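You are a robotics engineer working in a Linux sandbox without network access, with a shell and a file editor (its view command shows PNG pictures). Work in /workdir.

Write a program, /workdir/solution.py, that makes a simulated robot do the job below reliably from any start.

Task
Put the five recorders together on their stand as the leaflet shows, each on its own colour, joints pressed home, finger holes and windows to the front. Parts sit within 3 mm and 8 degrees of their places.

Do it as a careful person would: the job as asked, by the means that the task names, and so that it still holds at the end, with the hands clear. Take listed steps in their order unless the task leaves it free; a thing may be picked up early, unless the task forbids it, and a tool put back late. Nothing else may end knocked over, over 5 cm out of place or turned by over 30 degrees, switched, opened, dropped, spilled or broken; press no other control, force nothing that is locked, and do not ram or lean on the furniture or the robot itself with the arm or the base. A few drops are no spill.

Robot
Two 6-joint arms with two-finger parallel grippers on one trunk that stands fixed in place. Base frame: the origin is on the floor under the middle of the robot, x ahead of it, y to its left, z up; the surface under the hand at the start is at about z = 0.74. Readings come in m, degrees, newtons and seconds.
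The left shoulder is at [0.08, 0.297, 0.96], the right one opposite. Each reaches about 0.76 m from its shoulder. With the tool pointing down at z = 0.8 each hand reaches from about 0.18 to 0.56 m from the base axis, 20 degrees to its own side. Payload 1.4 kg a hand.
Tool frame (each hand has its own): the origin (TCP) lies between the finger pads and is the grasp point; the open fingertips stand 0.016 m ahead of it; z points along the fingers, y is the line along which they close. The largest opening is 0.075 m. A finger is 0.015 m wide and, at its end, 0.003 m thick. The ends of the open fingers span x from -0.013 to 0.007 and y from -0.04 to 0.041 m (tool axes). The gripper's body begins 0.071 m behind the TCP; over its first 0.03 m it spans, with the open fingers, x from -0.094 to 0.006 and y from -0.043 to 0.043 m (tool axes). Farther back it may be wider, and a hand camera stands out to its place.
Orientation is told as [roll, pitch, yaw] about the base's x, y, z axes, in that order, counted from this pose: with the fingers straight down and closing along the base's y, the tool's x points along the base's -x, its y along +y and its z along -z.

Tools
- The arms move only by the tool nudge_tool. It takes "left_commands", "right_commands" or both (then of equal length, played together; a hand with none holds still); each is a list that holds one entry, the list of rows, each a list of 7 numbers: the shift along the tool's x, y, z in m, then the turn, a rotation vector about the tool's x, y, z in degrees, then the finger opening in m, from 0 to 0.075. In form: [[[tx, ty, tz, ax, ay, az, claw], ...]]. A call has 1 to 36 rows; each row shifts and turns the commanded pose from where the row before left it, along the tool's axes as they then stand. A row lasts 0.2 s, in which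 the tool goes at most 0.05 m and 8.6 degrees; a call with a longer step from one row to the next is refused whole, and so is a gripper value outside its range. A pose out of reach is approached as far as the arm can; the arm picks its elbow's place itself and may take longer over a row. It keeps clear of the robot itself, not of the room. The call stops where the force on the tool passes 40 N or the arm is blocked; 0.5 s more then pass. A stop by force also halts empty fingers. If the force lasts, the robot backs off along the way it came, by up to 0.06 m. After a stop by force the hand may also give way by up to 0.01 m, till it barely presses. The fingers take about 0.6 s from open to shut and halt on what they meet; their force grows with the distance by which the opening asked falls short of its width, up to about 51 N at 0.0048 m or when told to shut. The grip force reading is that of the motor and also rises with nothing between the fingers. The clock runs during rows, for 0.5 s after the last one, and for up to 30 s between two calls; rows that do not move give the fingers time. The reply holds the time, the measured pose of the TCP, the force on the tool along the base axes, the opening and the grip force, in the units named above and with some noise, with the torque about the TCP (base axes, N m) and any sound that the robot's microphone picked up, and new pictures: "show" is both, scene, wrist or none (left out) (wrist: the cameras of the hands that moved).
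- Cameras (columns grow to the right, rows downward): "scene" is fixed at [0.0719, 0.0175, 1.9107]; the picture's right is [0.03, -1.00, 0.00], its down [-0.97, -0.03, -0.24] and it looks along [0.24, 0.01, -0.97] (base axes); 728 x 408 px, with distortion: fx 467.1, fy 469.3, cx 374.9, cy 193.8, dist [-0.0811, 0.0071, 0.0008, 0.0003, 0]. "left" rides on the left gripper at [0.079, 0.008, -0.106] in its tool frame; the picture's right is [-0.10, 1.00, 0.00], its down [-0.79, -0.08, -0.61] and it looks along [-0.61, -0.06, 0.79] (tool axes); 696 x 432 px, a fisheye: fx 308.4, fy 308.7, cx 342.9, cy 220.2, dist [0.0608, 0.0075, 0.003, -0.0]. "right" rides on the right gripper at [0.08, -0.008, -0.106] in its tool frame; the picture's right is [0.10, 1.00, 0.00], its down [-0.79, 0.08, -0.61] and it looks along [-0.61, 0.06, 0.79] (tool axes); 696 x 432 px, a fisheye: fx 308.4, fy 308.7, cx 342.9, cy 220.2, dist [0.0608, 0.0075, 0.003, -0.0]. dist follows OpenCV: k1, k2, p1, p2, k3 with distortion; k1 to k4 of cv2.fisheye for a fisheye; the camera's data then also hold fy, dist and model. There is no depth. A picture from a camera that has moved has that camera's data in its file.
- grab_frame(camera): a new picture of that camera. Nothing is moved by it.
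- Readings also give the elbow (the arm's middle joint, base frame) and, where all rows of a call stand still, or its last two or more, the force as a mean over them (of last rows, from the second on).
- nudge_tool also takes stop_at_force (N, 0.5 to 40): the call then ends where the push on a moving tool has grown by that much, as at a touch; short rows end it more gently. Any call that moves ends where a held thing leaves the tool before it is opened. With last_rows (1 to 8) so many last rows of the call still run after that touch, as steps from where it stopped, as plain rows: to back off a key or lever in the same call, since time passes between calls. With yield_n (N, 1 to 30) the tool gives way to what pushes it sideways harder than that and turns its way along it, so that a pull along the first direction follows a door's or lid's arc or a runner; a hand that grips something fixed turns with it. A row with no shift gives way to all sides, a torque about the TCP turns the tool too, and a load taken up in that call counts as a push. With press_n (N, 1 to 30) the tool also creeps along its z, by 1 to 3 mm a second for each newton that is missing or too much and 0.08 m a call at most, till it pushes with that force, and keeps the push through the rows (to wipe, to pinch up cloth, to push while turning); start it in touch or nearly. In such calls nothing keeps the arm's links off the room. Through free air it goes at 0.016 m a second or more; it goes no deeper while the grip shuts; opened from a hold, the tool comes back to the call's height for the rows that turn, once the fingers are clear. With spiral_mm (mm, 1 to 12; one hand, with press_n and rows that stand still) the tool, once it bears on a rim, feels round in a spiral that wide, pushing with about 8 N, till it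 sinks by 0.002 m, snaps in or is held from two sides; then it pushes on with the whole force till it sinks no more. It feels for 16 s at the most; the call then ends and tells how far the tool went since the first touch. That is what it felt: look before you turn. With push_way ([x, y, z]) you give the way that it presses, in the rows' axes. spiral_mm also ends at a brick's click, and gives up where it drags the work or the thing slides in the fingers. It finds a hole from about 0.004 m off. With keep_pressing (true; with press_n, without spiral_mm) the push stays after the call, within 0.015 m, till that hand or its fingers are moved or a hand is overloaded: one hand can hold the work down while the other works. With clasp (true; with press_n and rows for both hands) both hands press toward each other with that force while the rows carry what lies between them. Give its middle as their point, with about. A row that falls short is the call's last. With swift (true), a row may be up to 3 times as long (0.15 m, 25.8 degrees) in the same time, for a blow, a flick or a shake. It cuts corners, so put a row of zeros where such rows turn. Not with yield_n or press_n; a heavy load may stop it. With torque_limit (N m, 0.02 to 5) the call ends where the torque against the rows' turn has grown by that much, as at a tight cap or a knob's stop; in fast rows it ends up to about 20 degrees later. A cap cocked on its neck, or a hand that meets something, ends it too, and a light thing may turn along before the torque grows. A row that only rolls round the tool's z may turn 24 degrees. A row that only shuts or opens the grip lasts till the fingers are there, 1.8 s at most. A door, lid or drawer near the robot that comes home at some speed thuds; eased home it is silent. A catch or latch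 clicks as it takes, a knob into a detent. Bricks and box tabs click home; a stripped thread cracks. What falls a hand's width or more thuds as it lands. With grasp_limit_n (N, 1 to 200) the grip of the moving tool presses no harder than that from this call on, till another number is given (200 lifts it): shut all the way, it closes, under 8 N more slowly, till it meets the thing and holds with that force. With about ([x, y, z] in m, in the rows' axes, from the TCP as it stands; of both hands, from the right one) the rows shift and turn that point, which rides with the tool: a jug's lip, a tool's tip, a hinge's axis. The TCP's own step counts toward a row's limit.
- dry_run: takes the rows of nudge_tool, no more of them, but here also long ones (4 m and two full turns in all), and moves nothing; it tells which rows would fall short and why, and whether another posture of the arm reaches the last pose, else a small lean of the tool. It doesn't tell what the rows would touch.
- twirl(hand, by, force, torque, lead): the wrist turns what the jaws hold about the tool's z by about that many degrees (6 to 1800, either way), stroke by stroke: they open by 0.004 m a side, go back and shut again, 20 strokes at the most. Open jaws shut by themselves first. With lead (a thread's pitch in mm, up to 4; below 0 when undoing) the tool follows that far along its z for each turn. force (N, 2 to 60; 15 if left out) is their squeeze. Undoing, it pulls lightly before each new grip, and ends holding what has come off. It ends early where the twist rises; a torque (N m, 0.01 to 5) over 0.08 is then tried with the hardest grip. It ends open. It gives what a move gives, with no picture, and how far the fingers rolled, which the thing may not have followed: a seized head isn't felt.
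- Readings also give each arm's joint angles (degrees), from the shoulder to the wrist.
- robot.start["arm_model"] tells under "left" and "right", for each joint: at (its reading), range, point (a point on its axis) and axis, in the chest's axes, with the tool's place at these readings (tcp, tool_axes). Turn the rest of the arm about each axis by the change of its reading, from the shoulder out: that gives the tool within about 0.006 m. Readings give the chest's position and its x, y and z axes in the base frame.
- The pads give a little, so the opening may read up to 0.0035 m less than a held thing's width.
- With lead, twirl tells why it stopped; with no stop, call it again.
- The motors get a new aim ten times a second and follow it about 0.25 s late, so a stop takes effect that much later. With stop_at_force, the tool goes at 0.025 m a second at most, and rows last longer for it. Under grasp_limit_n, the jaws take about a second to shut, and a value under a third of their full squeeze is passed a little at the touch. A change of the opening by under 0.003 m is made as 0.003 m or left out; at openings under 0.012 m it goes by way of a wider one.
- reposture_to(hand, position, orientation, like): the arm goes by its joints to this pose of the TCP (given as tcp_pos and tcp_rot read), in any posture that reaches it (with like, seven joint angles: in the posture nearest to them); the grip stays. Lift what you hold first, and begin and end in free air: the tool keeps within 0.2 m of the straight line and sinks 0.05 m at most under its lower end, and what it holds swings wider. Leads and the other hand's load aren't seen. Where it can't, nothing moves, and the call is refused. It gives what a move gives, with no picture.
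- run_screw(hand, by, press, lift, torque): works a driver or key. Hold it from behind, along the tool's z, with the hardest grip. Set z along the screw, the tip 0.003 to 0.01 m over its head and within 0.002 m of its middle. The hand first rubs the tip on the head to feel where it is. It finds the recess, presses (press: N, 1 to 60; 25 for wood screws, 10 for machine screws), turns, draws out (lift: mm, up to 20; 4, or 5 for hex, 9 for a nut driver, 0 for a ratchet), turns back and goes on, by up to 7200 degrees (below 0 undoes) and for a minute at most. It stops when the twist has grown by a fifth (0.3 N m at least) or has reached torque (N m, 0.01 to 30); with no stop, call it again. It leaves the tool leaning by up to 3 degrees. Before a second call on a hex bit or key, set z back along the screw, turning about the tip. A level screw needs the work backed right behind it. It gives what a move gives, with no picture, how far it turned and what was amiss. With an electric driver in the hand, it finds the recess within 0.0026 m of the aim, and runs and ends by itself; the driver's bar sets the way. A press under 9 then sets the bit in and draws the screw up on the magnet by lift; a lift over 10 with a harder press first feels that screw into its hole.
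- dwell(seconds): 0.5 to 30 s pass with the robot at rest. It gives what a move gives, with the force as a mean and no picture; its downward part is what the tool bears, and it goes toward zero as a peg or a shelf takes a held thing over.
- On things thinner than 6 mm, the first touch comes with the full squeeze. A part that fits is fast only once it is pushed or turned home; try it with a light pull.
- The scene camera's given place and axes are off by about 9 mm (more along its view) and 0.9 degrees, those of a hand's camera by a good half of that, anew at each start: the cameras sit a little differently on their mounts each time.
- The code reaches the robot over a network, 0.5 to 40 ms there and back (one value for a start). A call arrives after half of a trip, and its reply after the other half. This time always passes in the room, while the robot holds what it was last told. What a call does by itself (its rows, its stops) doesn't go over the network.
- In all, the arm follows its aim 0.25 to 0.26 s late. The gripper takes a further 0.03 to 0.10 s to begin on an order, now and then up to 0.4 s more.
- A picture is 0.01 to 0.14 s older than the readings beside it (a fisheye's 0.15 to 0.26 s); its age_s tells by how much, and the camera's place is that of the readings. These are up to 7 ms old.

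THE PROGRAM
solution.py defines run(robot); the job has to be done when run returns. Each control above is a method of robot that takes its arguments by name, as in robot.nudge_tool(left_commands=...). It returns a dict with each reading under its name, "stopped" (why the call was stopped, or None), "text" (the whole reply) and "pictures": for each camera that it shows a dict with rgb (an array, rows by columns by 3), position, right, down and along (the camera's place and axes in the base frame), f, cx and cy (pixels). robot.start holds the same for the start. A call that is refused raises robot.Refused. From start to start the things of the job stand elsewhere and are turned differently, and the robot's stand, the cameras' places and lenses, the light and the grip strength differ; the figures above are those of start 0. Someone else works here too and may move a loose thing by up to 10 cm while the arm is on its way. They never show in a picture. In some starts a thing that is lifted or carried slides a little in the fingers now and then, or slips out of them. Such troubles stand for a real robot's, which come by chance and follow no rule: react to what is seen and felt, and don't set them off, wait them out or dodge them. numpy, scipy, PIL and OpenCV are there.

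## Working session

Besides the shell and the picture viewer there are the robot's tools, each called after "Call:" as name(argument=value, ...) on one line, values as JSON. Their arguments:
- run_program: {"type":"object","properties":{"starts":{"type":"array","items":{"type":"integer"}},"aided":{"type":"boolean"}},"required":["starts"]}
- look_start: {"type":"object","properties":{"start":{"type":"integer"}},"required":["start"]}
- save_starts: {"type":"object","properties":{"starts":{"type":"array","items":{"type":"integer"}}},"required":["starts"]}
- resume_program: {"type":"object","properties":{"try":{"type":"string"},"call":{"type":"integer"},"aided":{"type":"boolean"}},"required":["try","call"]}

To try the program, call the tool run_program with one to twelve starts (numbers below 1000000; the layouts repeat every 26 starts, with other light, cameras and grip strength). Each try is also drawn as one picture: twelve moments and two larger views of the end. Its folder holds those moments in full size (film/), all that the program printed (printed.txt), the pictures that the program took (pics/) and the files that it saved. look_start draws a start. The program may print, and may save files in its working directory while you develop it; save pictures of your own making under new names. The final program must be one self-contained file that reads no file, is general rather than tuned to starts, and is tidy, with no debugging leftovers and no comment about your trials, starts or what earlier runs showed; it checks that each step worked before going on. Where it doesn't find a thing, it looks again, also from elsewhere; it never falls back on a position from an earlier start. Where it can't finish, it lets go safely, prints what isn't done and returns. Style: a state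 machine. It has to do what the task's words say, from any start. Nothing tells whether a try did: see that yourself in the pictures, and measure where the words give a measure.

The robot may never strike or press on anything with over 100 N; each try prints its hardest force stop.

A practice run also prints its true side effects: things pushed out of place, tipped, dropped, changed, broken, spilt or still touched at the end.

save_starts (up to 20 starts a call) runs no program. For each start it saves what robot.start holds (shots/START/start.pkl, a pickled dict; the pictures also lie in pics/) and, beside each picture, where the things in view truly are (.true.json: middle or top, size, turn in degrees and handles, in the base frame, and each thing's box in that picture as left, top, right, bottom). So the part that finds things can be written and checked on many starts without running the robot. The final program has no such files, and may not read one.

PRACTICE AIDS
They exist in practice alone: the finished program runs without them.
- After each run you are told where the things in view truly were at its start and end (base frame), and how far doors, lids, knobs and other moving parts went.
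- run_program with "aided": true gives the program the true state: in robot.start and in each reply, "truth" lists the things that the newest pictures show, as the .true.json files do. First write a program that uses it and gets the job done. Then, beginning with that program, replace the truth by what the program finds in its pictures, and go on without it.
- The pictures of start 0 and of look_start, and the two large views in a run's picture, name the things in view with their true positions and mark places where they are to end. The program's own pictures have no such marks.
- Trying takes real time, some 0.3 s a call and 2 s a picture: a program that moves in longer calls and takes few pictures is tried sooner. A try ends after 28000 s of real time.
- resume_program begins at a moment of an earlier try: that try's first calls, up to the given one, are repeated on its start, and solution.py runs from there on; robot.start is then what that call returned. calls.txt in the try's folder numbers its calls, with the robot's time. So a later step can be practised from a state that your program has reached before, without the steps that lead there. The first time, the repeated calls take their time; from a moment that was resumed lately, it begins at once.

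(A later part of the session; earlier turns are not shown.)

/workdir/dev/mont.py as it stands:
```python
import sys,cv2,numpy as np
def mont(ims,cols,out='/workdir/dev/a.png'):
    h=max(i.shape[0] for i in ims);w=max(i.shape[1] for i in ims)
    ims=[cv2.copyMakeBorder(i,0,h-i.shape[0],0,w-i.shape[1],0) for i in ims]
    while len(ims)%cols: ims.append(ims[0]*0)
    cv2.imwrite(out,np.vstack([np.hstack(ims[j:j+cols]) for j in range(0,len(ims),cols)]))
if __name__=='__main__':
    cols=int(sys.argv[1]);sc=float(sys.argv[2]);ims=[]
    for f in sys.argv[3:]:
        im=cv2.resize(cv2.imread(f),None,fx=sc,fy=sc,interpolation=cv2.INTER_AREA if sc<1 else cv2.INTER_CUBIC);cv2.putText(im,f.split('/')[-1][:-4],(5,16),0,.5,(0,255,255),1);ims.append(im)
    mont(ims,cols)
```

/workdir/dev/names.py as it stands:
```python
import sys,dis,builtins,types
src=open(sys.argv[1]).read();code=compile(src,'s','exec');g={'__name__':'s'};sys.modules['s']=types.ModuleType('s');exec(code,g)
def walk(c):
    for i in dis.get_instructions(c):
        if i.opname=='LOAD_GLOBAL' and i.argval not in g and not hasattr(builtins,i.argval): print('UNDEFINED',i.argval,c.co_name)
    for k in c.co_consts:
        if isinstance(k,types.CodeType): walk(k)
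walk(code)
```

```bash
cd /workdir && cat src/80_job.py
```

```text
# ------------------------------------------------------------- state machine

# Poses of the left hand: x, y, z, heading, lean, roll.
TOUR = [(0.5, 0.15, 1.05, 20, 30, -10), (0.4, 0.2, 1.0, 50, 30, -30), (0.3, 0.15, 1.0, 30, 10, -10),
        (0.2, 0.15, 1.0, 0, 50, -10), (0.45, 0.15, 1.0, 30, 50, 0), (0.2, 0.15, 1.0, -30, 40, 20),
        (0.2, 0.25, 1.0, -50, 30, 20), (0.25, 0.5, 1.0, 0, 10, -30), (0.25, 0.6, 1.0, 0, 50, 20),
        (0.25, 0.6, 1.0, -10, 20, 30), (0.55, 0.55, 1.05, -20, 50, 30), (0.45, 0.6, 1.0, -30, 50, 0),
        (0.5, 0.35, 1.0, -60, 50, 30), (0.45, 0.15, 1.0, -80, 20, 10)]
PATIENCE = 20                                                     # plans and hitches spent on one part


class Job:
    """Each state is a method that returns the next state."""

    def __init__(self, robot):
        self.rig, self.scene = Rig(robot), Scene()
        self.pilot = Pilot(self.rig, self.scene)
        self.views, self.points = [], None
        stages = [("head", self.foresee), ("foot", self.plan), ("head", self.foresee), ("body", self.plan),
                  ("head", self.plan), ("head", self.review), ("foot", self.plan), ("body", self.plan),
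                  ("head", self.plan)]
        self.agenda = [(self.scene.of_kind(kind), state) for kind, state in stages]
        self.part, self.move, self.missing = None, None, []
        self.effort, self.shunned = Counter(), defaultdict(list)
        self.reached_in = False                                   # whether the fingers are beside a resting part

    def run(self, state):
        while state:
            state = self.step(state)

    def step(self, state):
        try:
            return state()
        except (Hitch, self.rig.robot.Refused) as hitch:
            print(f"{state.__name__} ({self.part or 'table'}): {hitch}")
            self.effort[self.part] += 1
            if self.part is None:
                return self.calibrate if self.effort[None] < 3 else self.report
            return self.recover if self.effort[self.part] < 2 * PATIENCE else self.report

    def calibrate(self):
        """Looks at the table from all round, and learns from that how arms and cameras truly stand."""
        arms, self.views = self.rig.arms, []
        tour = np.add(TOUR, np.multiply([0, 0, 0.015, 0, -5, 0], self.effort[None]))
        for arm in arms:
            arm.opening = AJAR
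        for stop in range(1, len(tour) + 1):
            self.rig.glide({arm: [arm.posture(*tour[(7 + arm.sign * stop) % len(tour)])] for arm in arms})
            self.views += self.rig.look(*arms)
        self.points = calibrate(arms, self.views)
        for arm in arms:
            balance_colours(arm, self.views)
        return self.survey

    def survey(self):
        """Finds the things, levels the model on them, and finds them once more."""
        scene, views = self.scene, self.views
        for _ in range(2):
            votes = Votes(views)
            scene.find_leaflet(self.points)
            scene.find_stand(votes, views)
            scene.find(scene.pieces, votes, views)
            motion = scene.slope()
            self.points = carry(motion, self.points)
            for arm in self.rig.arms:
                arm.base = motion @ arm.base
            for view in views:
                view.place(motion @ view.pose)
            for part in scene.known:
                part.place = motion @ part.place
        self.missing = [part for part in scene.pieces if part.place is None]
        if len(self.missing) > 3:
            raise Hitch("too few parts are seen")
        scene.find_supports()
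        for part in scene.known:
            face(part, scene.nearest(part, views, 10), scene.besides(part))
        self.views = []
        return self.select

    def select(self):
        """Turns to the next part, in the leaflet's order."""
        scene = self.scene
        if self.missing:
            self.part = self.missing[0]
            return self.locate
        for parts, state in self.agenda:
            while parts:
                self.part = part = parts[0]
                if part.place is not None and self.effort[part] < PATIENCE and (state != self.plan or scene.due(part)):
                    return state
                parts.pop(0)
        return self.finish

    @property
    def queue(self):
        """The parts that are left in the present stage."""
        return next(parts for parts, _ in self.agenda if parts)

    def foresee(self):
        """Plans to bring a head nearer now if the growing recorders would bar the way to it."""
        scene, part = self.scene, self.part
        to_come = [replace(other, place=scene.due_pose(other)).solid for other in scene.pieces if other is not part]
        planner = Planner(scene, self.rig.arms, part, self.shunned[part], to_come)
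        move = planner.costs(planner.source, planner.later_rooms).min() > AWKWARD and planner.plan(to_table=True)
        if move and self.effort[part] < PATIENCE / 3:
            self.move = move
            self.effort[part] += 1
            return self.approach
        self.queue.pop(0)
        return self.select

    def plan(self):
        """Chooses the part's next move; a part that can't be taken yet waits for the others of its kind."""
        part, queue = self.part, self.queue
        self.effort[part] += 1
        planner = Planner(self.scene, self.rig.arms, part, self.shunned[part])
        move = self.effort[part] <= PATIENCE and planner.plan() or part.holder and planner.plan_to_let_go()
        if move:
            self.move = move
            return self.transport if part.holder else self.approach
        self.effort[part] += PATIENCE // 4
        queue.append(queue.pop(0))
        return self.select

    def approach(self):
        """Brings the open hand close, and makes sure that things are as planned for."""
        part, move, arm = self.part, self.move, self.move.arm
        fault = self.scene.fault(part)
        self.pilot.reach(arm, part.pose @ move.grasp @ frame(-STANDOFF * Z), move.opening)
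        self.take_stock(self.rig.look(arm))
        shift, turned = distance(move.source.pose @ move.grasp, part.pose @ move.grasp)
        as_planned = shift < 0.006 and (turned < 8 * DEG or not part.faced) and self.scene.fault(part) == fault
        return self.grasp if as_planned and not self.missing else self.select

    def take_stock(self, views):
        """Updates the part at hand from new views, and notes what is missing."""
        scene, part = self.scene, self.part
        found = scene.sight(part, views)
        self.missing = [part] * (not found) + [other for other in scene.gone(views) if other is not part]
        if found:
            scene.face_stack(part, views)

    def grasp(self):
        part, move, arm = self.part, self.move, self.move.arm
        tool = part.pose @ frame(rotation=turn(2, yaw(inverse(part.pose) @ move.source.pose))) @ move.grasp
        self.reached_in, self.rig.heard = True, ""
        self.rig.close_in(arm, tool)
        self.rig.jaws(arm, 0.0)
        if arm.width < 2 * part.shape.radius_at(move.grasp[2, 3]) - 0.005:
            raise Hitch("the fingers have missed it")
        for each in self.scene.stack(part):
            each.place, each.holder, each.sure = inverse(arm.tool) @ each.place, arm, each.sure and each.upright
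        if self.is_stuck():
            return self.press
        return self.twist if part.upright and distance(move.source.pose, move.target.pose)[0] < 0.012 else self.lift

    def target_tool(self, height=0.0):
        """The tool's pose that holds the part at this height over its target."""
        part, move = self.part, self.move
        pose = move.target.pose @ frame(rotation=turn(2, yaw(move.grasp @ part.place)))
        if move.target.mate:
            due = self.scene.due_pose(part)
            pose = due if move.last and part.faced else frame(due[:3, 3], pose[:3, :3])
        return frame(height * Z) @ pose @ inverse(part.place)

    def plan_is_stale(self):
        """Whether the part lies in the fingers too differently from what the move was planned for."""
        arm, (shift, turned) = self.move.arm, distance(self.move.grasp, inverse(self.part.place))
        angles = arm.solve(np.array([self.target_tool(), self.target_tool(self.move.target.depth + HEADROOM)]))
        if not self.part.faced:
            turned = np.linalg.norm(self.move.grasp[2, :3] - self.part.place[:3, 2])
        return shift > 0.008 or turned > 14 * DEG or joint_margin(angles - arm.offset).min() < 3 * DEG

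    def is_to_be_pressed(self):
        return self.move.last and self.part.kind != "foot" and not self.part.joined

    def is_stuck(self):
        """Whether the part is a head so far down its tenon that it would take the body along if moved."""
        part, scene = self.part, self.scene
        return (part.kind == "head" and not part.joined and scene.seated(part)
                and scene.off_nest(part)[2] < 0.85 * self.move.target.depth)

    def twist(self):
        """Turns the part where it stands, as far as there is room for."""
        part, move, arm = self.part, self.move, self.move.arm
        angle = wrap(yaw(self.target_tool() @ inverse(arm.tool)))
        tools = about(part.point(0), np.linspace(0, angle, int(abs(angle) / (4 * DEG)) + 2)) @ arm.tool
        room = Room(self.scene, arm, self.rig.other(arm), without=self.scene.stack(part))
        free = [np.isfinite(room.cost(arm.solve(tools @ frame(-back * Z)), move.opening, LEAST_GAP - 0.001, AMPLE))
                for back in (0, STANDOFF)]
        end = max(np.flatnonzero(np.cumprod(free[0]) * free[1]), default=0)
        if end:
            self.rig.follow(arm, arm.solve(np.array([*frame(0.003 * Z) @ tools[:end + 1], frame(-0.001 * Z) @ tools[end]])))
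        if end < len(tools) - 1:
            self.shunned[part].append((arm, tools[-1]))
            return self.release
        return self.match if self.is_to_be_pressed() else self.release

    def lift(self):
        arm = self.move.arm
        self.rig.slide(arm, frame((self.move.source.depth + HEADROOM) * Z) @ arm.tool, 0.008)
        self.scene.gauge(self.part, self.rig.look(arm))
        return self.plan if self.plan_is_stale() else self.transport

    def transport(self):
        target, self.reached_in = self.move.target, False
        self.pilot.reach(self.move.arm, self.target_tool(target.depth + HEADROOM), 0.0)
        self.reached_in = True
        return self.align if target.mate else self.set_down

    def set_down(self):
        """Stands or lays the part on the table, to take it anew."""
        part, arm = self.part, self.move.arm
        if np.isfinite(self.move.cost):
            self.scene.gauge(part, self.rig.look(arm))
            if self.plan_is_stale():
                return self.plan
        self.rig.slide(arm, self.target_tool(HOVER), 0.005)
        self.rig.follow(arm, [arm.levelled(arm.angles, part.place[:3, 3], part.point(0)[2] - drop)
                              for drop in np.linspace(0, part.bottom - TABLE + 0.002, 4)[1:]])
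        return self.release

    def align(self):
        """Lines the part up over its mate, seen by its own hand's camera and from the side by the other."""
        part, arm, target = self.part, self.move.arm, self.move.target
        mate, mouth = target.mate, target.mate.point(1)
        side = unit(np.cross(Z, carry(arm.tool, arm.mount[:3, 3]) - mouth))
        self.pilot.post([self.rig.other(arm)], mouth + np.outer([-0.04, -0.02, 0, 0.01, 0.02, 0.04], Z), 0.18,
                        lambda ways: 2.5 * np.abs(ways @ side) - ways[:, 2] + 1.5 * np.minimum(ways @ mate.pose[:3, 0], 0.6),
                        [part, mate])
        for _ in range(6):
            self.scene.gauge(part, self.rig.look(*self.rig.arms), mate)
            if self.plan_is_stale():
                return self.plan
            tip, mouth, hover = part.place[:3, 3], mate.point(1), self.target_tool(target.depth + HOVER)
            shift, turned = distance(arm.tool, hover)
            if shift > 0.008 or turned > 2.5 * DEG:
                self.rig.slide(arm, hover, 0.005)
            elif np.linalg.norm(arm.landing(tip, mouth[2])[0] - mouth) < 0.001:
                return self.insert
            self.rig.trim(arm, tip, mouth)
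        raise Hitch("it doesn't come into line")

    def insert(self):
        """Lowers the part into its mate, as far as it goes freely."""
        part, arm, target = self.part, self.move.arm, self.move.target
        self.rig.follow(arm, [arm.levelled(arm.angles, part.place[:3, 3], target.mate.point(1)[2] - 0.005)])
        if part.kind == "head":
            self.scene.gauge(part, self.rig.look(*self.rig.arms), target.mate)
            if self.scene.off_nest(part)[2] > target.depth - 0.001:
                raise Hitch("it has missed the tenon")
            return self.press
        self.pilot.park(self.rig.other(arm))
        self.rig.slide(arm, self.target_tool(-0.0015 if part.kind == "foot" else 0.001), 0.004)
        if self.scene.off_nest(part)[2] > 0.005:
            raise Hitch("it doesn't slide on")
        return self.match if self.is_to_be_pressed() else self.release

    def match(self):
        """Makes sure that the holes are in line across the joint, before it is pressed."""
        part, arm, mate = self.part, self.move.arm, self.move.target.mate
        self.pilot.confront([self.rig.other(arm)], [mate, part])
        for slack in np.array([2, 3, 4, 6]) * DEG:
            views = self.rig.look(*self.rig.arms)
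            for each in (part, mate):
                self.scene.face_stack(each, views)
            if not (part.faced and mate.faced):
                break
            if abs(wrap(yaw(part.pose) - yaw(mate.pose))) < slack:
                return self.press
            if self.plan_is_stale():
                break
            self.rig.slide(arm, self.target_tool(0.003))
        self.pilot.park(self.rig.other(arm))
        return self.release

    def press(self):
        """Presses harder step by step, holding the part in line, till the joint snaps home."""
        arm, tool, aside = self.move.arm, self.target_tool(), np.zeros(3)
        self.pilot.park(self.rig.other(arm))
        for force in np.arange(6, PRESS + 5, 4):
            drift = (arm.tool - tool)[:3, 3] * [1, 1, 0]
            if "snap" in self.rig.heard or np.linalg.norm(drift) > 0.012:
                break
            aside -= 200 * drift
            self.rig.push(arm, tool, aside - force * Z)
        self.rig.push(arm, tool, np.zeros(3), 8)
        if "snap" not in self.rig.heard:
            self.shunned[self.part].append((arm, tool))
        return self.release

    def release(self):
        part, arm = self.part, self.move.arm
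        part.joined |= "snap" in self.rig.heard and part.kind != "foot"
        self.scene.let_go(part)
        self.rig.jaws(arm, self.move.opening)
        if self.reached_in:
            self.reached_in = False
            self.rig.slide(arm, arm.tool @ frame(-STANDOFF * Z))
        return self.check

    def check(self):
        """Looks whether the part has stayed where it was put."""
        part = self.part
        self.take_stock(self.rig.look(self.move.arm))
        matters = self.move.last or not part.faced or part.kind == "head" and part.upright
        return self.inspect if matters and not part.sure and not self.missing else self.select

    def inspect(self):
        """Looks at the part from the side on which its holes or window should be; at a head till that is seen."""
        part = self.part
        self.pilot.park(*self.rig.arms)
        self.take_stock(self.rig.look(self.pilot.confront(self.rig.arms, self.scene.stack(part))))
        if part.kind != "head" or part.sure or self.missing:
            return self.select
        self.effort[part] += 1
        return self.inspect if self.effort[part] % 4 else self.select

    def review(self):
        """Goes over the finished recorders once more."""
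        self.queue.pop(0)
        return self.inspect if self.scene.seated(self.part) else self.select

    def locate(self):
        """Looks for a missing part: first round where it was, then all over the table."""
        scene, part = self.scene, self.missing.pop(0)
        middles = [np.array([x, y, TABLE]) for x in (0.62, 0.33) for y in (-0.42, 0.42, 0)]
        haunts, span = [], 1.0
        if part.place is not None:
            middles.insert(0, part.point(0.5) * [1, 1, 0] + TABLE * Z)
            haunts, span = [part.place, scene.due_pose(part)], 0.12
        self.pilot.park(*self.rig.arms)
        self.pilot.unknown = [Solid(frame(middles[0]), (span, span, part.shape.length + BOARD_SIZE[2]))]
        try:
            for middle in middles:
                if scene.retrieve(part, haunts, middle, self.pilot.look_round(middle)):
                    break
        finally:
            self.pilot.unknown = []
        return self.select

    def recover(self):
        """Gets back to a known state after a hitch."""
        scene, part, move = self.scene, self.part, self.move
        if move is None or move.part is not part:
            return self.select
        arm = move.arm
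        if not part.holder:
            self.shunned[part].append((arm, move.source.pose @ move.grasp))
            return self.release if self.reached_in else self.select
        if arm.width < part.shape.radius or part.joined or "snap" in self.rig.heard:
            return self.release
        mouth = scene.mate(part).point(1)
        self.shunned[part].append((arm, self.target_tool()))
        if self.is_stuck():
            return self.release
        if np.linalg.norm((part.point(0) - mouth)[:2]) < 0.02:
            self.rig.slide(arm, frame(max(mouth[2] + HEADROOM - part.bottom, 0) * Z) @ arm.tool, 0.008)
        return self.plan

    def finish(self):
        self.pilot.park(*self.rig.arms)
        return self.report

    def report(self):
        for part in self.scene.pieces:
            if self.scene.fault(part):
                print(f"Not done: the {part} {self.scene.fault(part)}")


def run(robot):
    job = Job(robot)
    job.run(job.calibrate)
```

```bash
cd /workdir; ls dev runs; cat dev/mk.sh; cat dev/ed.py; cat dev/harness.py 2>/dev/null | head -120
```

```text
dev:
a.png
a.txt
arm_exp.py
b.png
b.txt
base0.py
base1.py
base2.py
cal0.py
cal1.py
cal2.py
cal3.py
cal4.py
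cal_exp.py
data.py
dense24.pkl
ed.py
exp10.py
exp11.py
exp12.py
exp3.py
exp4.py
exp5.py
exp6.py
exp7.py
exp8.py
exp9.py
harness.py
id1.py
id2.py
id3.py
info16.pkl
info24.pkl
info7.pkl
infoS.pkl
infoT10.pkl
infoT12.pkl
infoT13.pkl
infoT16.pkl
infoT18.pkl
infoT21.pkl
infoT22.pkl
infoT24.pkl
infoT27.pkl
infoT28.pkl
infoT29.pkl
infoT30.pkl
infoT31.pkl
infoT7.pkl
infoT8.pkl
jobs
kin0.py
kin1.py
l1.sh
lay.png
lay.py
lead.pkl
lg.sh
lib.py
mk.sh
mkcal0.py
mkcal1.py
mkjobs.py
mkset.py
mock.py
mont.py
names.py
old.py
p1.py
p10.py
p11.py
p12.py
p2.py
p3.py
p4.py
p5.py
p6.py
p7.py
p8.py
p9.py
pic.py
plot.py
poses.py
q1.py
q10.py
q11.py
q12.py
q13.py
q2.py
q3.py
q4.py
q5.py
q6.py
q7.py
q8.py
q9.py
r1.py
r2.py
r3.py
r4.py
r5.py
r6.py
r7.py
res.pkl
sfm.py
sheet.py
sheet0.png
sheet1.png
sheet2.png
simscene.py
slips.pkl
sm.py
smoke.py
smoke0.py
src_bak1
src_bak2
sweep.py
t5.py
t6.py
t_cal.py
t_cal2.py
t_cal3.py
t_cal4.py
t_face.py
t_face2.py
t_find.py
t_find2.py
t_plan.py
t_prof.py
tri.py
tri2.py
u1.py
u2.py
u3.py
u4.py
u5.py
u6.py
u7.py
u8.py
u9.py
v1.py
v2.py
v3.py
v4.py
v5.py
v6.py
v7.py
v8.py
v9.py
view1.py
view2.py
view3.py
view4.py
view5.py
vis.py
w1.py
w2.py
w3.py
w4.py
w5.py
w6.py
w7.py
w8.py
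w9.py
x1.py
x2.py
x3.py

runs:
002_start1
004_start0
005_start0
006_start0
006_start2
007_start0
008_start0
009_start0
010_start0
011_start0
012_start0
013_start0
014_start1
015_start0
015_start11
015_start13
015_start18
015_start20
015_start21
015_start22
015_start24
015_start4
015_start6
015_start9
016_start24
017_start0
018_start0
019_start10
019_start12
019_start2
019_start3
019_start5
019_start7
019_start8
020_start2
021_start0
021_start2
021_start5
021_start8
022_start2
023_start2
024_start2
024_start5
025_start2
025_start5
026_start0
026_start1
026_start2
026_start3
026_start6
026_start9
027_start0
027_start1
027_start2
027_start3
027_start6
027_start9
028_start11
028_start14
028_start15
028_start16
028_start17
028_start19
028_start20
028_start23
028_start25
029_start10
029_start14
029_start16
029_start19
029_start20
029_start23
029_start4
029_start8
030_start10
030_start16
030_start27
030_start28
030_start29
030_start30
030_start31
030_start8
031_start12
031_start13
031_start16
031_start18
031_start21
031_start22
031_start24
031_start7
032_start24
# usage: mk.sh 'extra python line(s)'
cd /workdir; cat src/[0-9]*.py dev/harness.py > solution.py; printf '%s\n' "$@" >> solution.py; python dev/names.py solution.py
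import glob
def sub(f,a,b):
    f=glob.glob(f'/workdir/src/{f}*')[0] if f[0].isdigit() else f
    s=open(f).read();assert s.count(a)==1,(f,a,s.count(a));open(f,'w').write(s.replace(a,b))
def between(f,a,b,new):
    f=glob.glob(f'/workdir/src/{f}*')[0];s=open(f).read();i=s.index(a);j=s.index(b,i) if b else len(s);open(f,'w').write(s[:i]+new+s[j:])


# ================= development harness =================
import pickle, io, os, time, hashlib, weakref, traceback, sys
np.set_printoptions(suppress=True, linewidth=250, precision=1)
RESUME = None; STOP = lambda job, state: False; PREP = lambda job, state: state
_ids = {}
import zlib
_SH = {}
def shape_of(k):
    if k not in _SH: _SH[k] = Shape(*k)
    return _SH[k]
class _P(pickle.Pickler):
    def persistent_id(s, o):
        if isinstance(o, type) and globals().get(o.__name__) is o and o.__module__ == __name__: return ('c', o.__name__)
        if isinstance(o, Spy): return ('r', 0)
        if isinstance(o, Shape): return ('s', min(((k, m) for k in KINDS for m in (False, True)), key=lambda k: abs(shape_of(k).length - o.length) + abs(shape_of(k).radius - o.radius)))
        if isinstance(o, np.ndarray) and o.size > 200000 and o.ndim == 3:
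            if id(o) not in _ids or _ids[id(o)][0]() is not o:
                h = os.path.basename(STORE) + '/' + hashlib.md5(o.tobytes()).hexdigest()[:12]; _ids[id(o)] = (weakref.ref(o), h); os.makedirs(STORE, exist_ok=True)
                cv2.imwrite(f'/workdir/store/{h}.jpg', o[..., ::-1], [cv2.IMWRITE_JPEG_QUALITY, 98, cv2.IMWRITE_JPEG_SAMPLING_FACTOR, cv2.IMWRITE_JPEG_SAMPLING_FACTOR_444])
            return ('j', _ids[id(o)][1])
STORE = '/workdir/store/' + time.strftime('%d%H')
View.__getstate__ = lambda s: {k: v for k, v in s.__dict__.items() if k != 'free'}
Scene.__getstate__ = lambda s: dict(s.__dict__, table_spots=s.table_spots.round(4).astype(np.float32))
def _lazy(s, k):
    if k != 'free': raise AttributeError(k)
    tools = s.tools; s.place(s.pose); s.tools = tools; return s.free
View.__getattr__ = _lazy
class _U(pickle.Unpickler):
    def persistent_load(s, p):
        return globals()[p[1]] if p[0] == 'c' else None if p[0] in 'ra' else shape_of(p[1]) if p[0] == 's' else cv2.imread(f'/workdir/store/{p[1]}.jpg')[..., ::-1].copy()
def dumps(o):
    b = io.BytesIO(); _P(b).dump(o); return zlib.compress(b.getvalue(), 1)
def loads(b): return _U(io.BytesIO(zlib.decompress(b) if b[0] == 0x78 else b)).load()
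def records(run, name='states'):
    f = open(f'/workdir/runs/{run}/{name}.pkl', 'rb')
    while True:
        try: yield pickle.load(f)
        except Exception: return
def load_state(run, call):
    n, name, b = [r for r in records(run) if r[0] == call or call == r[1] or call is None][0 if call is not None else -1]
    return n, name, loads(b)
def log(*a):
    if SPY: print(SPY[0].n, *a, file=SPY[0].file, flush=True)
    elif LOUD: print(*a)
SPY = []; LOUD = []
class Spy:
    def __init__(s, robot):
        s.robot, s.n, s.start, s.Refused, s.truth = robot, 0, robot.start, robot.Refused, {}
        s.file = open('log.txt', 'w'); SPY.append(s); s.wait = 0
    def __getattr__(s, name):
        def call(**kw):
            t = time.time()
            try: rep = getattr(s.robot, name)(**kw)
            except s.robot.Refused as e: log('REFUSED', name, str(e)[:200]); raise
            s.n += 1; s.wait += time.time() - t; s.rep = rep
            for t in rep.pop('truth', None) or []: s.truth[t['name'].replace(' recorder', '')] = dict(t, n=s.n)
            odd = [(k[:90], v) for k, v in rep.items() if v is not None and not k.startswith(('left_', 'right_', 'chest', 'text', 'pict', 'clock', 'stops so')) and 'allow' not in k]
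            if odd: log('  reply', odd)
            pickle.dump((s.n, name, {k: v for k, v in rep.items() if k not in ('pictures', 'text')}, s.truth, [k for k in kw if 'comm' in k]), open('calls.pkl', 'ab'))
            return rep
        return call
def told(part):
    t = SPY[0].truth.get(str(part))
    return '' if not t or t['n'] < SPY[0].n else f"[{part.kind} {np.multiply(t['centre'], 1e3).round().astype(int)} y{(t['yaw'] + 90 + 180) % 360 - 180:.0f} t{t['tilt']:.0f}]"
_step, _look = Job.step, Rig.look
def look(s, *arms):
    views = _look(s, *arms)
    pickle.dump((SPY[0].n, SPY[0].state, dumps((SPY[0].job, views)), SPY[0].truth), open('looks.pkl', 'ab')); return views
def step(job, state):
    spy = SPY[0]; spy.state = state.__name__
    pickle.dump((spy.n, state.__name__, dumps(job)), open('states.pkl', 'ab'))
    part = getattr(job, 'part', None)
    log(state.__name__.upper(), part, *([told(part), told(job.scene.mate(part))] if part else []))
    if STOP(job, state.__name__) or os.path.exists('/workdir/STOP'): return None
    return _step(job, state)
def run(robot):
    cv2.setNumThreads(1); Job.step, Rig.look = step, look
    spy = Spy(robot); t = time.time()
    if RESUME:
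        spy.n, name, job = load_state(*RESUME); job.rig.robot = spy; state = PREP(job, getattr(job, name))
    else: job = Job(spy); state = PREP(job, job.calibrate)
    spy.job = job
    import builtins; globals()['print'] = lambda *a, **k: builtins.print(*a, **k) if k else log('PRINT', *a)
    try: job.run(state)
    except Exception: log(traceback.format_exc()); builtins.print(traceback.format_exc()[-150:])
    builtins.print('calls', spy.n, 'real', int(time.time() - t), 'wait', int(spy.wait), 'cpu', int(time.process_time()), 'MB', __import__('resource').getrusage(0).ru_maxrss >> 10)
def mm(v): return (np.asarray(v) * 1e3).round(1)
def tell(m):
    p = m.part; g = m.grasp; lean = np.degrees(np.arctan2(-g[2, 0], -g[2, 2])); sk = np.degrees(np.arcsin(g[2, 1])); ro = np.degrees(np.arcsin((p.pose @ g)[2, 1]))
    return m.arm.side[0].upper() + f'{lean:.0f}/{g[2,3]/p.shape.length:.2f}' + (f'(sk{sk:.0f},ro{ro:.0f},sh{np.hypot(*g[:2,3])*1e3:.0f})' if abs(sk) > 5 or abs(ro) > 8 else '') + ('!' if m.last else 's' if m.target.mate else 't' if m.target.pose[2, 2] > .9 else 'l') + f' c{m.cost:.1f}'
def hook(owner, name, after):
    f = getattr(owner, name) if owner else globals()[name]
    def g(*a, **k):
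        t = time.process_time(); r = f(*a, **k); after(r, time.process_time() - t, *a); return r
    setattr(owner, name, g) if owner else globals().update({name: g})
hook(Planner, 'plan', lambda r, t, *a: log('  plan', r and tell(r), f'{t:.1f}s'))
hook(Room, 'route', lambda r, t, *a: (not r or t > 1) and log('  route', r and len(r), f'{t:.1f}s'))
hook(Rig, 'jaws', lambda r, t, s, arm, w: w or log('  width', mm(arm.width)))
hook(Rig, 'trim', lambda r, t, s, arm, tip, goal: log('  trim', mm(arm.landing(tip, goal[2])[0] - goal)[:2], 'h', mm(carry(arm.tool, tip)[2] - goal[2])))
hook(Rig, 'push', lambda r, t, s, arm, tool, F, *a: log('  push', F, 'drift', mm((arm.tool - tool)[:3, 3]), told(SPY[0].job.part), told(SPY[0].job.move.target.mate)))
_fit, _face = fit, face
def fit(slacks, views, others=(), reach=0.004):
    who = sys._getframe(1).f_code.co_name; old = [p.pose for p in slacks]; r = _fit(slacks, views, others, reach)
    if who in ('sight', 'gauge') or who == 'gone' and r[0] < .35:
        log('  ' + who, *[f'{p if who == "gone" else p.kind} {s:.2f} d{mm(p.point(0) - o[:3, 3])} r{distance(p.pose, o)[1] / DEG:.1f}' for p, s, o in zip(slacks, r, old)])
    return r
def face(part, views, others):
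    old = part.pose; r = _face(part, views, others)
    if part.kind != 'seat' and sys._getframe(1).f_code.co_name != 'survey': log('  face', part.kind, 'seen' if r else 'kept' if part.faced else 'guess', f'{yaw(inverse(old) @ part.pose) / DEG:+.0f} ->{wrap(yaw(part.pose) - np.pi) / DEG:.1f}', SPY and told(part))
    return r
def by_colour(*colours):
    def prep(job, state):
        job.agenda = [([job.scene.parts[c, k]], job.plan) for c in colours for k in KINDS[1:]]; return state
    return prep
```

```bash
cd /workdir && cat dev/x3.py; cat dev/lib.py; cat dev/sm.py; cat dev/mock.py | head -80; df -h /workdir | tail -1; du -sh store runs
```

```text
from lib import *
import re
plate=Scene().fixtures['plate'];OK=[];BAD=[]
for d in sorted(glob.glob('/workdir/runs/0[23][1679]_start*')):
    run=os.path.basename(d)
    if not os.path.exists(d+'/calls.pkl'): continue
    arms=load_state('031_start12','calibrate')[2].rig.arms
    for n,_,rep,*_ in records(run,'calls'):
        for a in arms:
            before=chain(a.reading)[2];a.read(rep);T=frame(a.shoulder)@chain(a.reading)[2]
            b=[str(v) for k,v in rep.items() if k.startswith(a.side+' hand') and "robot's body" in str(v)]
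            if b: print(run[:3],run[9:],n,a.side[0],mm(T[:3,3]).round(),'moved %.0f'%(distance(before,chain(a.reading)[2])[0]*1e3),(a.reading/DEG).round(),'y',T[:3,1],b[0][:22],re.findall('short by (.{14})',b[0])[:1])
            elif plate.distance(T[:3,3])<.085: OK.append((round(plate.distance(T[:3,3])*1e3),round((plate.distance(a.balls(a.reading,.075))-ARM_RADII)[ARM_GROUPS<2].min()*1e3),run[9:]))
print(sorted(set(OK))[:12],sorted(set(OK),key=lambda o:o[1])[:12])
import glob,pickle,sys,time,os
for f in sorted(glob.glob('/workdir/src/[0-9]*.py')): exec(compile(open(f).read(),f,'exec'))
from mont import mont
from lay import truth
np.set_printoptions(suppress=True,linewidth=220,precision=2)
def start(i): return pickle.load(open(f'/workdir/shots/{i}/start.pkl','rb'))
TOURS={int(d.split('start')[-1]):d for d in sorted(glob.glob('/workdir/runs/01[45]_start*'))}
def tour(i):
    V,st=pickle.load(open(TOURS[i]+'/tour.pkl','rb'));arms=[Arm(k,st) for k in('left','right')];views=[]
    for rgb,side,states in V:
        v=View.__new__(View);v.rgb=rgb;v.arm=arms[side=='right'];v.states=dict(zip(arms,states));v.place();views.append(v)
    return arms,views
def caltour(i):
    arms,views=tour(i);d=pickle.load(open(TOURS[i]+'/cal.pkl','rb'))
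    for a,x in zip(arms,d[0]): a.__dict__.update(x)
    for v,p in zip(views,d[1]): v.place(p)
    return arms,views,d[2]
exec(compile(open('/workdir/dev/harness.py').read(),'harness','exec'))
def sub(f,a,b):
    s=open(f).read();assert s.count(a)==1,(f,a,s.count(a));open(f,'w').write(s.replace(a,b))
# summary of runs: sm.py RUNNO [starts]  -> calls per part, hitches, final truth errors
import re,sys,glob,pickle,numpy as np
Zs={'foot':(.797,.789),'body':(.896,.866),'head':(1.019,.961)}
for d in sorted(glob.glob(f'/workdir/runs/{sys.argv[1]}_start*'),key=lambda d:int(d.split('start')[1])):
    if sys.argv[2:] and d.split('start')[1] not in sys.argv[2:]: continue
    seq=[];notes=[];last=None
    for l in open(d+'/log.txt'):
        m=re.match(r'(\d+) ([A-Z_]+) (\w+) (foot|body|head)',l)
        if m and m[2] in('APPROACH','LOCATE'):
            k=m[3][:2]+m[4][0]
            if k!=last: seq.append(f'{k}{m[1]}');last=k
            if m[2]=='LOCATE': notes.append(f'{m[1]} LOCATE {k}')
        if 'PRINT' in l or 'REFUSED' in l or 'Error' in l or re.search("heard', '(?!snap')",l): notes.append(re.sub(r'PRINT |  reply ','',l.strip())[:105])
    print('==',d.split('/')[-1],l.split()[:2],' '.join(seq));print(*['   '+n for n in notes[:22]],sep='\n')
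    f=open(d+'/calls.pkl','rb');T={}
    while True:
        try: T=pickle.load(f)[3]
        except Exception: break
    if T: print('   end',' | '.join(c[:2]+' '+','.join((lambda t:'?' if not t else f"{(t['yaw']+270)%360-180:.0f}" if abs(t['centre'][2]-Zs[k][c in('red','green')])<.0025 else 'X')(T.get(f'{c} {k}')) for k in Zs) for c in('red','cream','brown','blue','green')))
# offline state-machine test with ideal perception: python mock.py [-v] layouts...
from vis import *
import lib
class Bot:
    class Refused(Exception): pass
def drive(s,aims,show='none'):
    N[0]+=1
    for a,w in aims.items():
        for aim in a.stations(w):
            a.row_to(aim);a.reading=np.clip(a.reading,aim-a.lead(aim,1),aim-a.lead(aim,-1))
        a.width=a.opening or .026
def push(s,arm,tool,force,rows=3):
    if joint_margin(arm.aim_to_push(arm.solve(tool),force))<0: raise Hitch("can't push")
    if force[2]<-25: s.heard+='snap'
def face_stack(s,p,v): p.faced=p.sure=True
Rig.drive=drive;Rig.look=lambda s,*a:[];Rig.push=push;Rig.trim=lambda s,arm,tip,goal:s.slide(arm,frame(goal-arm.landing(tip,goal[2])[0])@arm.tool)
Scene.sight=lambda *a:True;Scene.gauge=lambda *a,**k:None;Scene.gone=lambda *a:[];Scene.face_stack=face_stack
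lib.print=lambda *a:OUT.append('{'+str(a[0])+'}');import builtins
V='-v' in sys.argv
def load(i):
    arms,sc=loads(open(f'jobs/{i}.pkl','rb').read());b=Bot();b.start=start(i);job=Job(b)
    for a,o in zip(job.rig.arms,arms):
        a.__dict__.update(o.__dict__);a.reading=a.aim=a.posture(*PARK)-a.offset;a.command=chain(a.aim)[2];a.adrift=False;a.extra_lead*=0
    for k,p in sc.parts.items(): job.scene.parts[k].place=p.place;job.scene.parts[k].faced=True
    job.scene.fixtures.update({k:sc.fixtures[k] for k in('leaflet','stand')});job.scene.find_supports();return job
STANDS={14:(.4,.05,3),15:(.45,.05,9),16:(.45,-.1,9),17:(.55,-.05,20),19:(.45,-.05,9),23:(.4,.1,13),25:(.45,0,9),8:(.45,0,9)}
_load=load
def load(i):
    seed,i=divmod(i,100)
    if not seed and i not in STANDS: return _load(i)
    b=Bot();b.start=start(i);job=Job(b);g=np.random.default_rng(seed*100+i);T=truth(i);sc=job.scene
    for a in job.rig.arms:
        a.offset=g.normal(0,[1,.4,.6,2.3,1.8,2.4])*DEG;a.reading=a.aim=a.posture(*PARK)-a.offset;a.command=chain(a.aim)[2];a.adrift=False
    old=loads(open(f'jobs/{STANDS[i][2] if i in STANDS else i}.pkl','rb').read())[1]
    xy=T['recorder stand']['centre'][:2] if 'recorder stand' in T else STANDS[i][:2] if i in STANDS else old.fixtures['stand'].pose[:2,3]
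    st=frame([*xy,TABLE+STAND_SIZE[2]],turn(2,np.pi))
    for seat,spot in zip(sc.of_kind('seat'),SEATS): seat.place=st@frame(spot)
    sc.fixtures.update(leaflet=old.fixtures['leaflet'],stand=Solid(st@frame(-STAND_SIZE/2*Z),STAND_SIZE/2))
    for p in sc.pieces: p.place=true_part(T[f'{p.colour} recorder {p.kind}']).place;p.faced=True
    sc.find_supports();return job
def log(*a):
    if a[0]=='  plan': MOVES.setdefault(str(job.part),[]).append(str(a[1]).split()[0]+('' if str(job.part) in MOVES else '('+str(a[1]).split()[-1]+')'))
    if a[0]=='  route' and not a[1]: OUT.append(f'noroute({job.part})')
lib.log=log
if __name__=='__main__':
  for i in [int(x) for x in sys.argv[1:] if x.isdigit()]:
    OUT,MOVES,N=[],{},[0];job=load(i);t=time.time();job.run(job.select)
    builtins.print(i,'moves',sum(map(len,MOVES.values())),'calls',N[0],'t%.0f'%(time.time()-t),*[k[:2]+k.split()[1][0]+':'+''.join(v) for k,v in MOVES.items() if V or len(v)>2],*OUT[:8],flush=True)
/dev/vda        252G  3.0G   79G   4% /
328M	store
748M	runs
```

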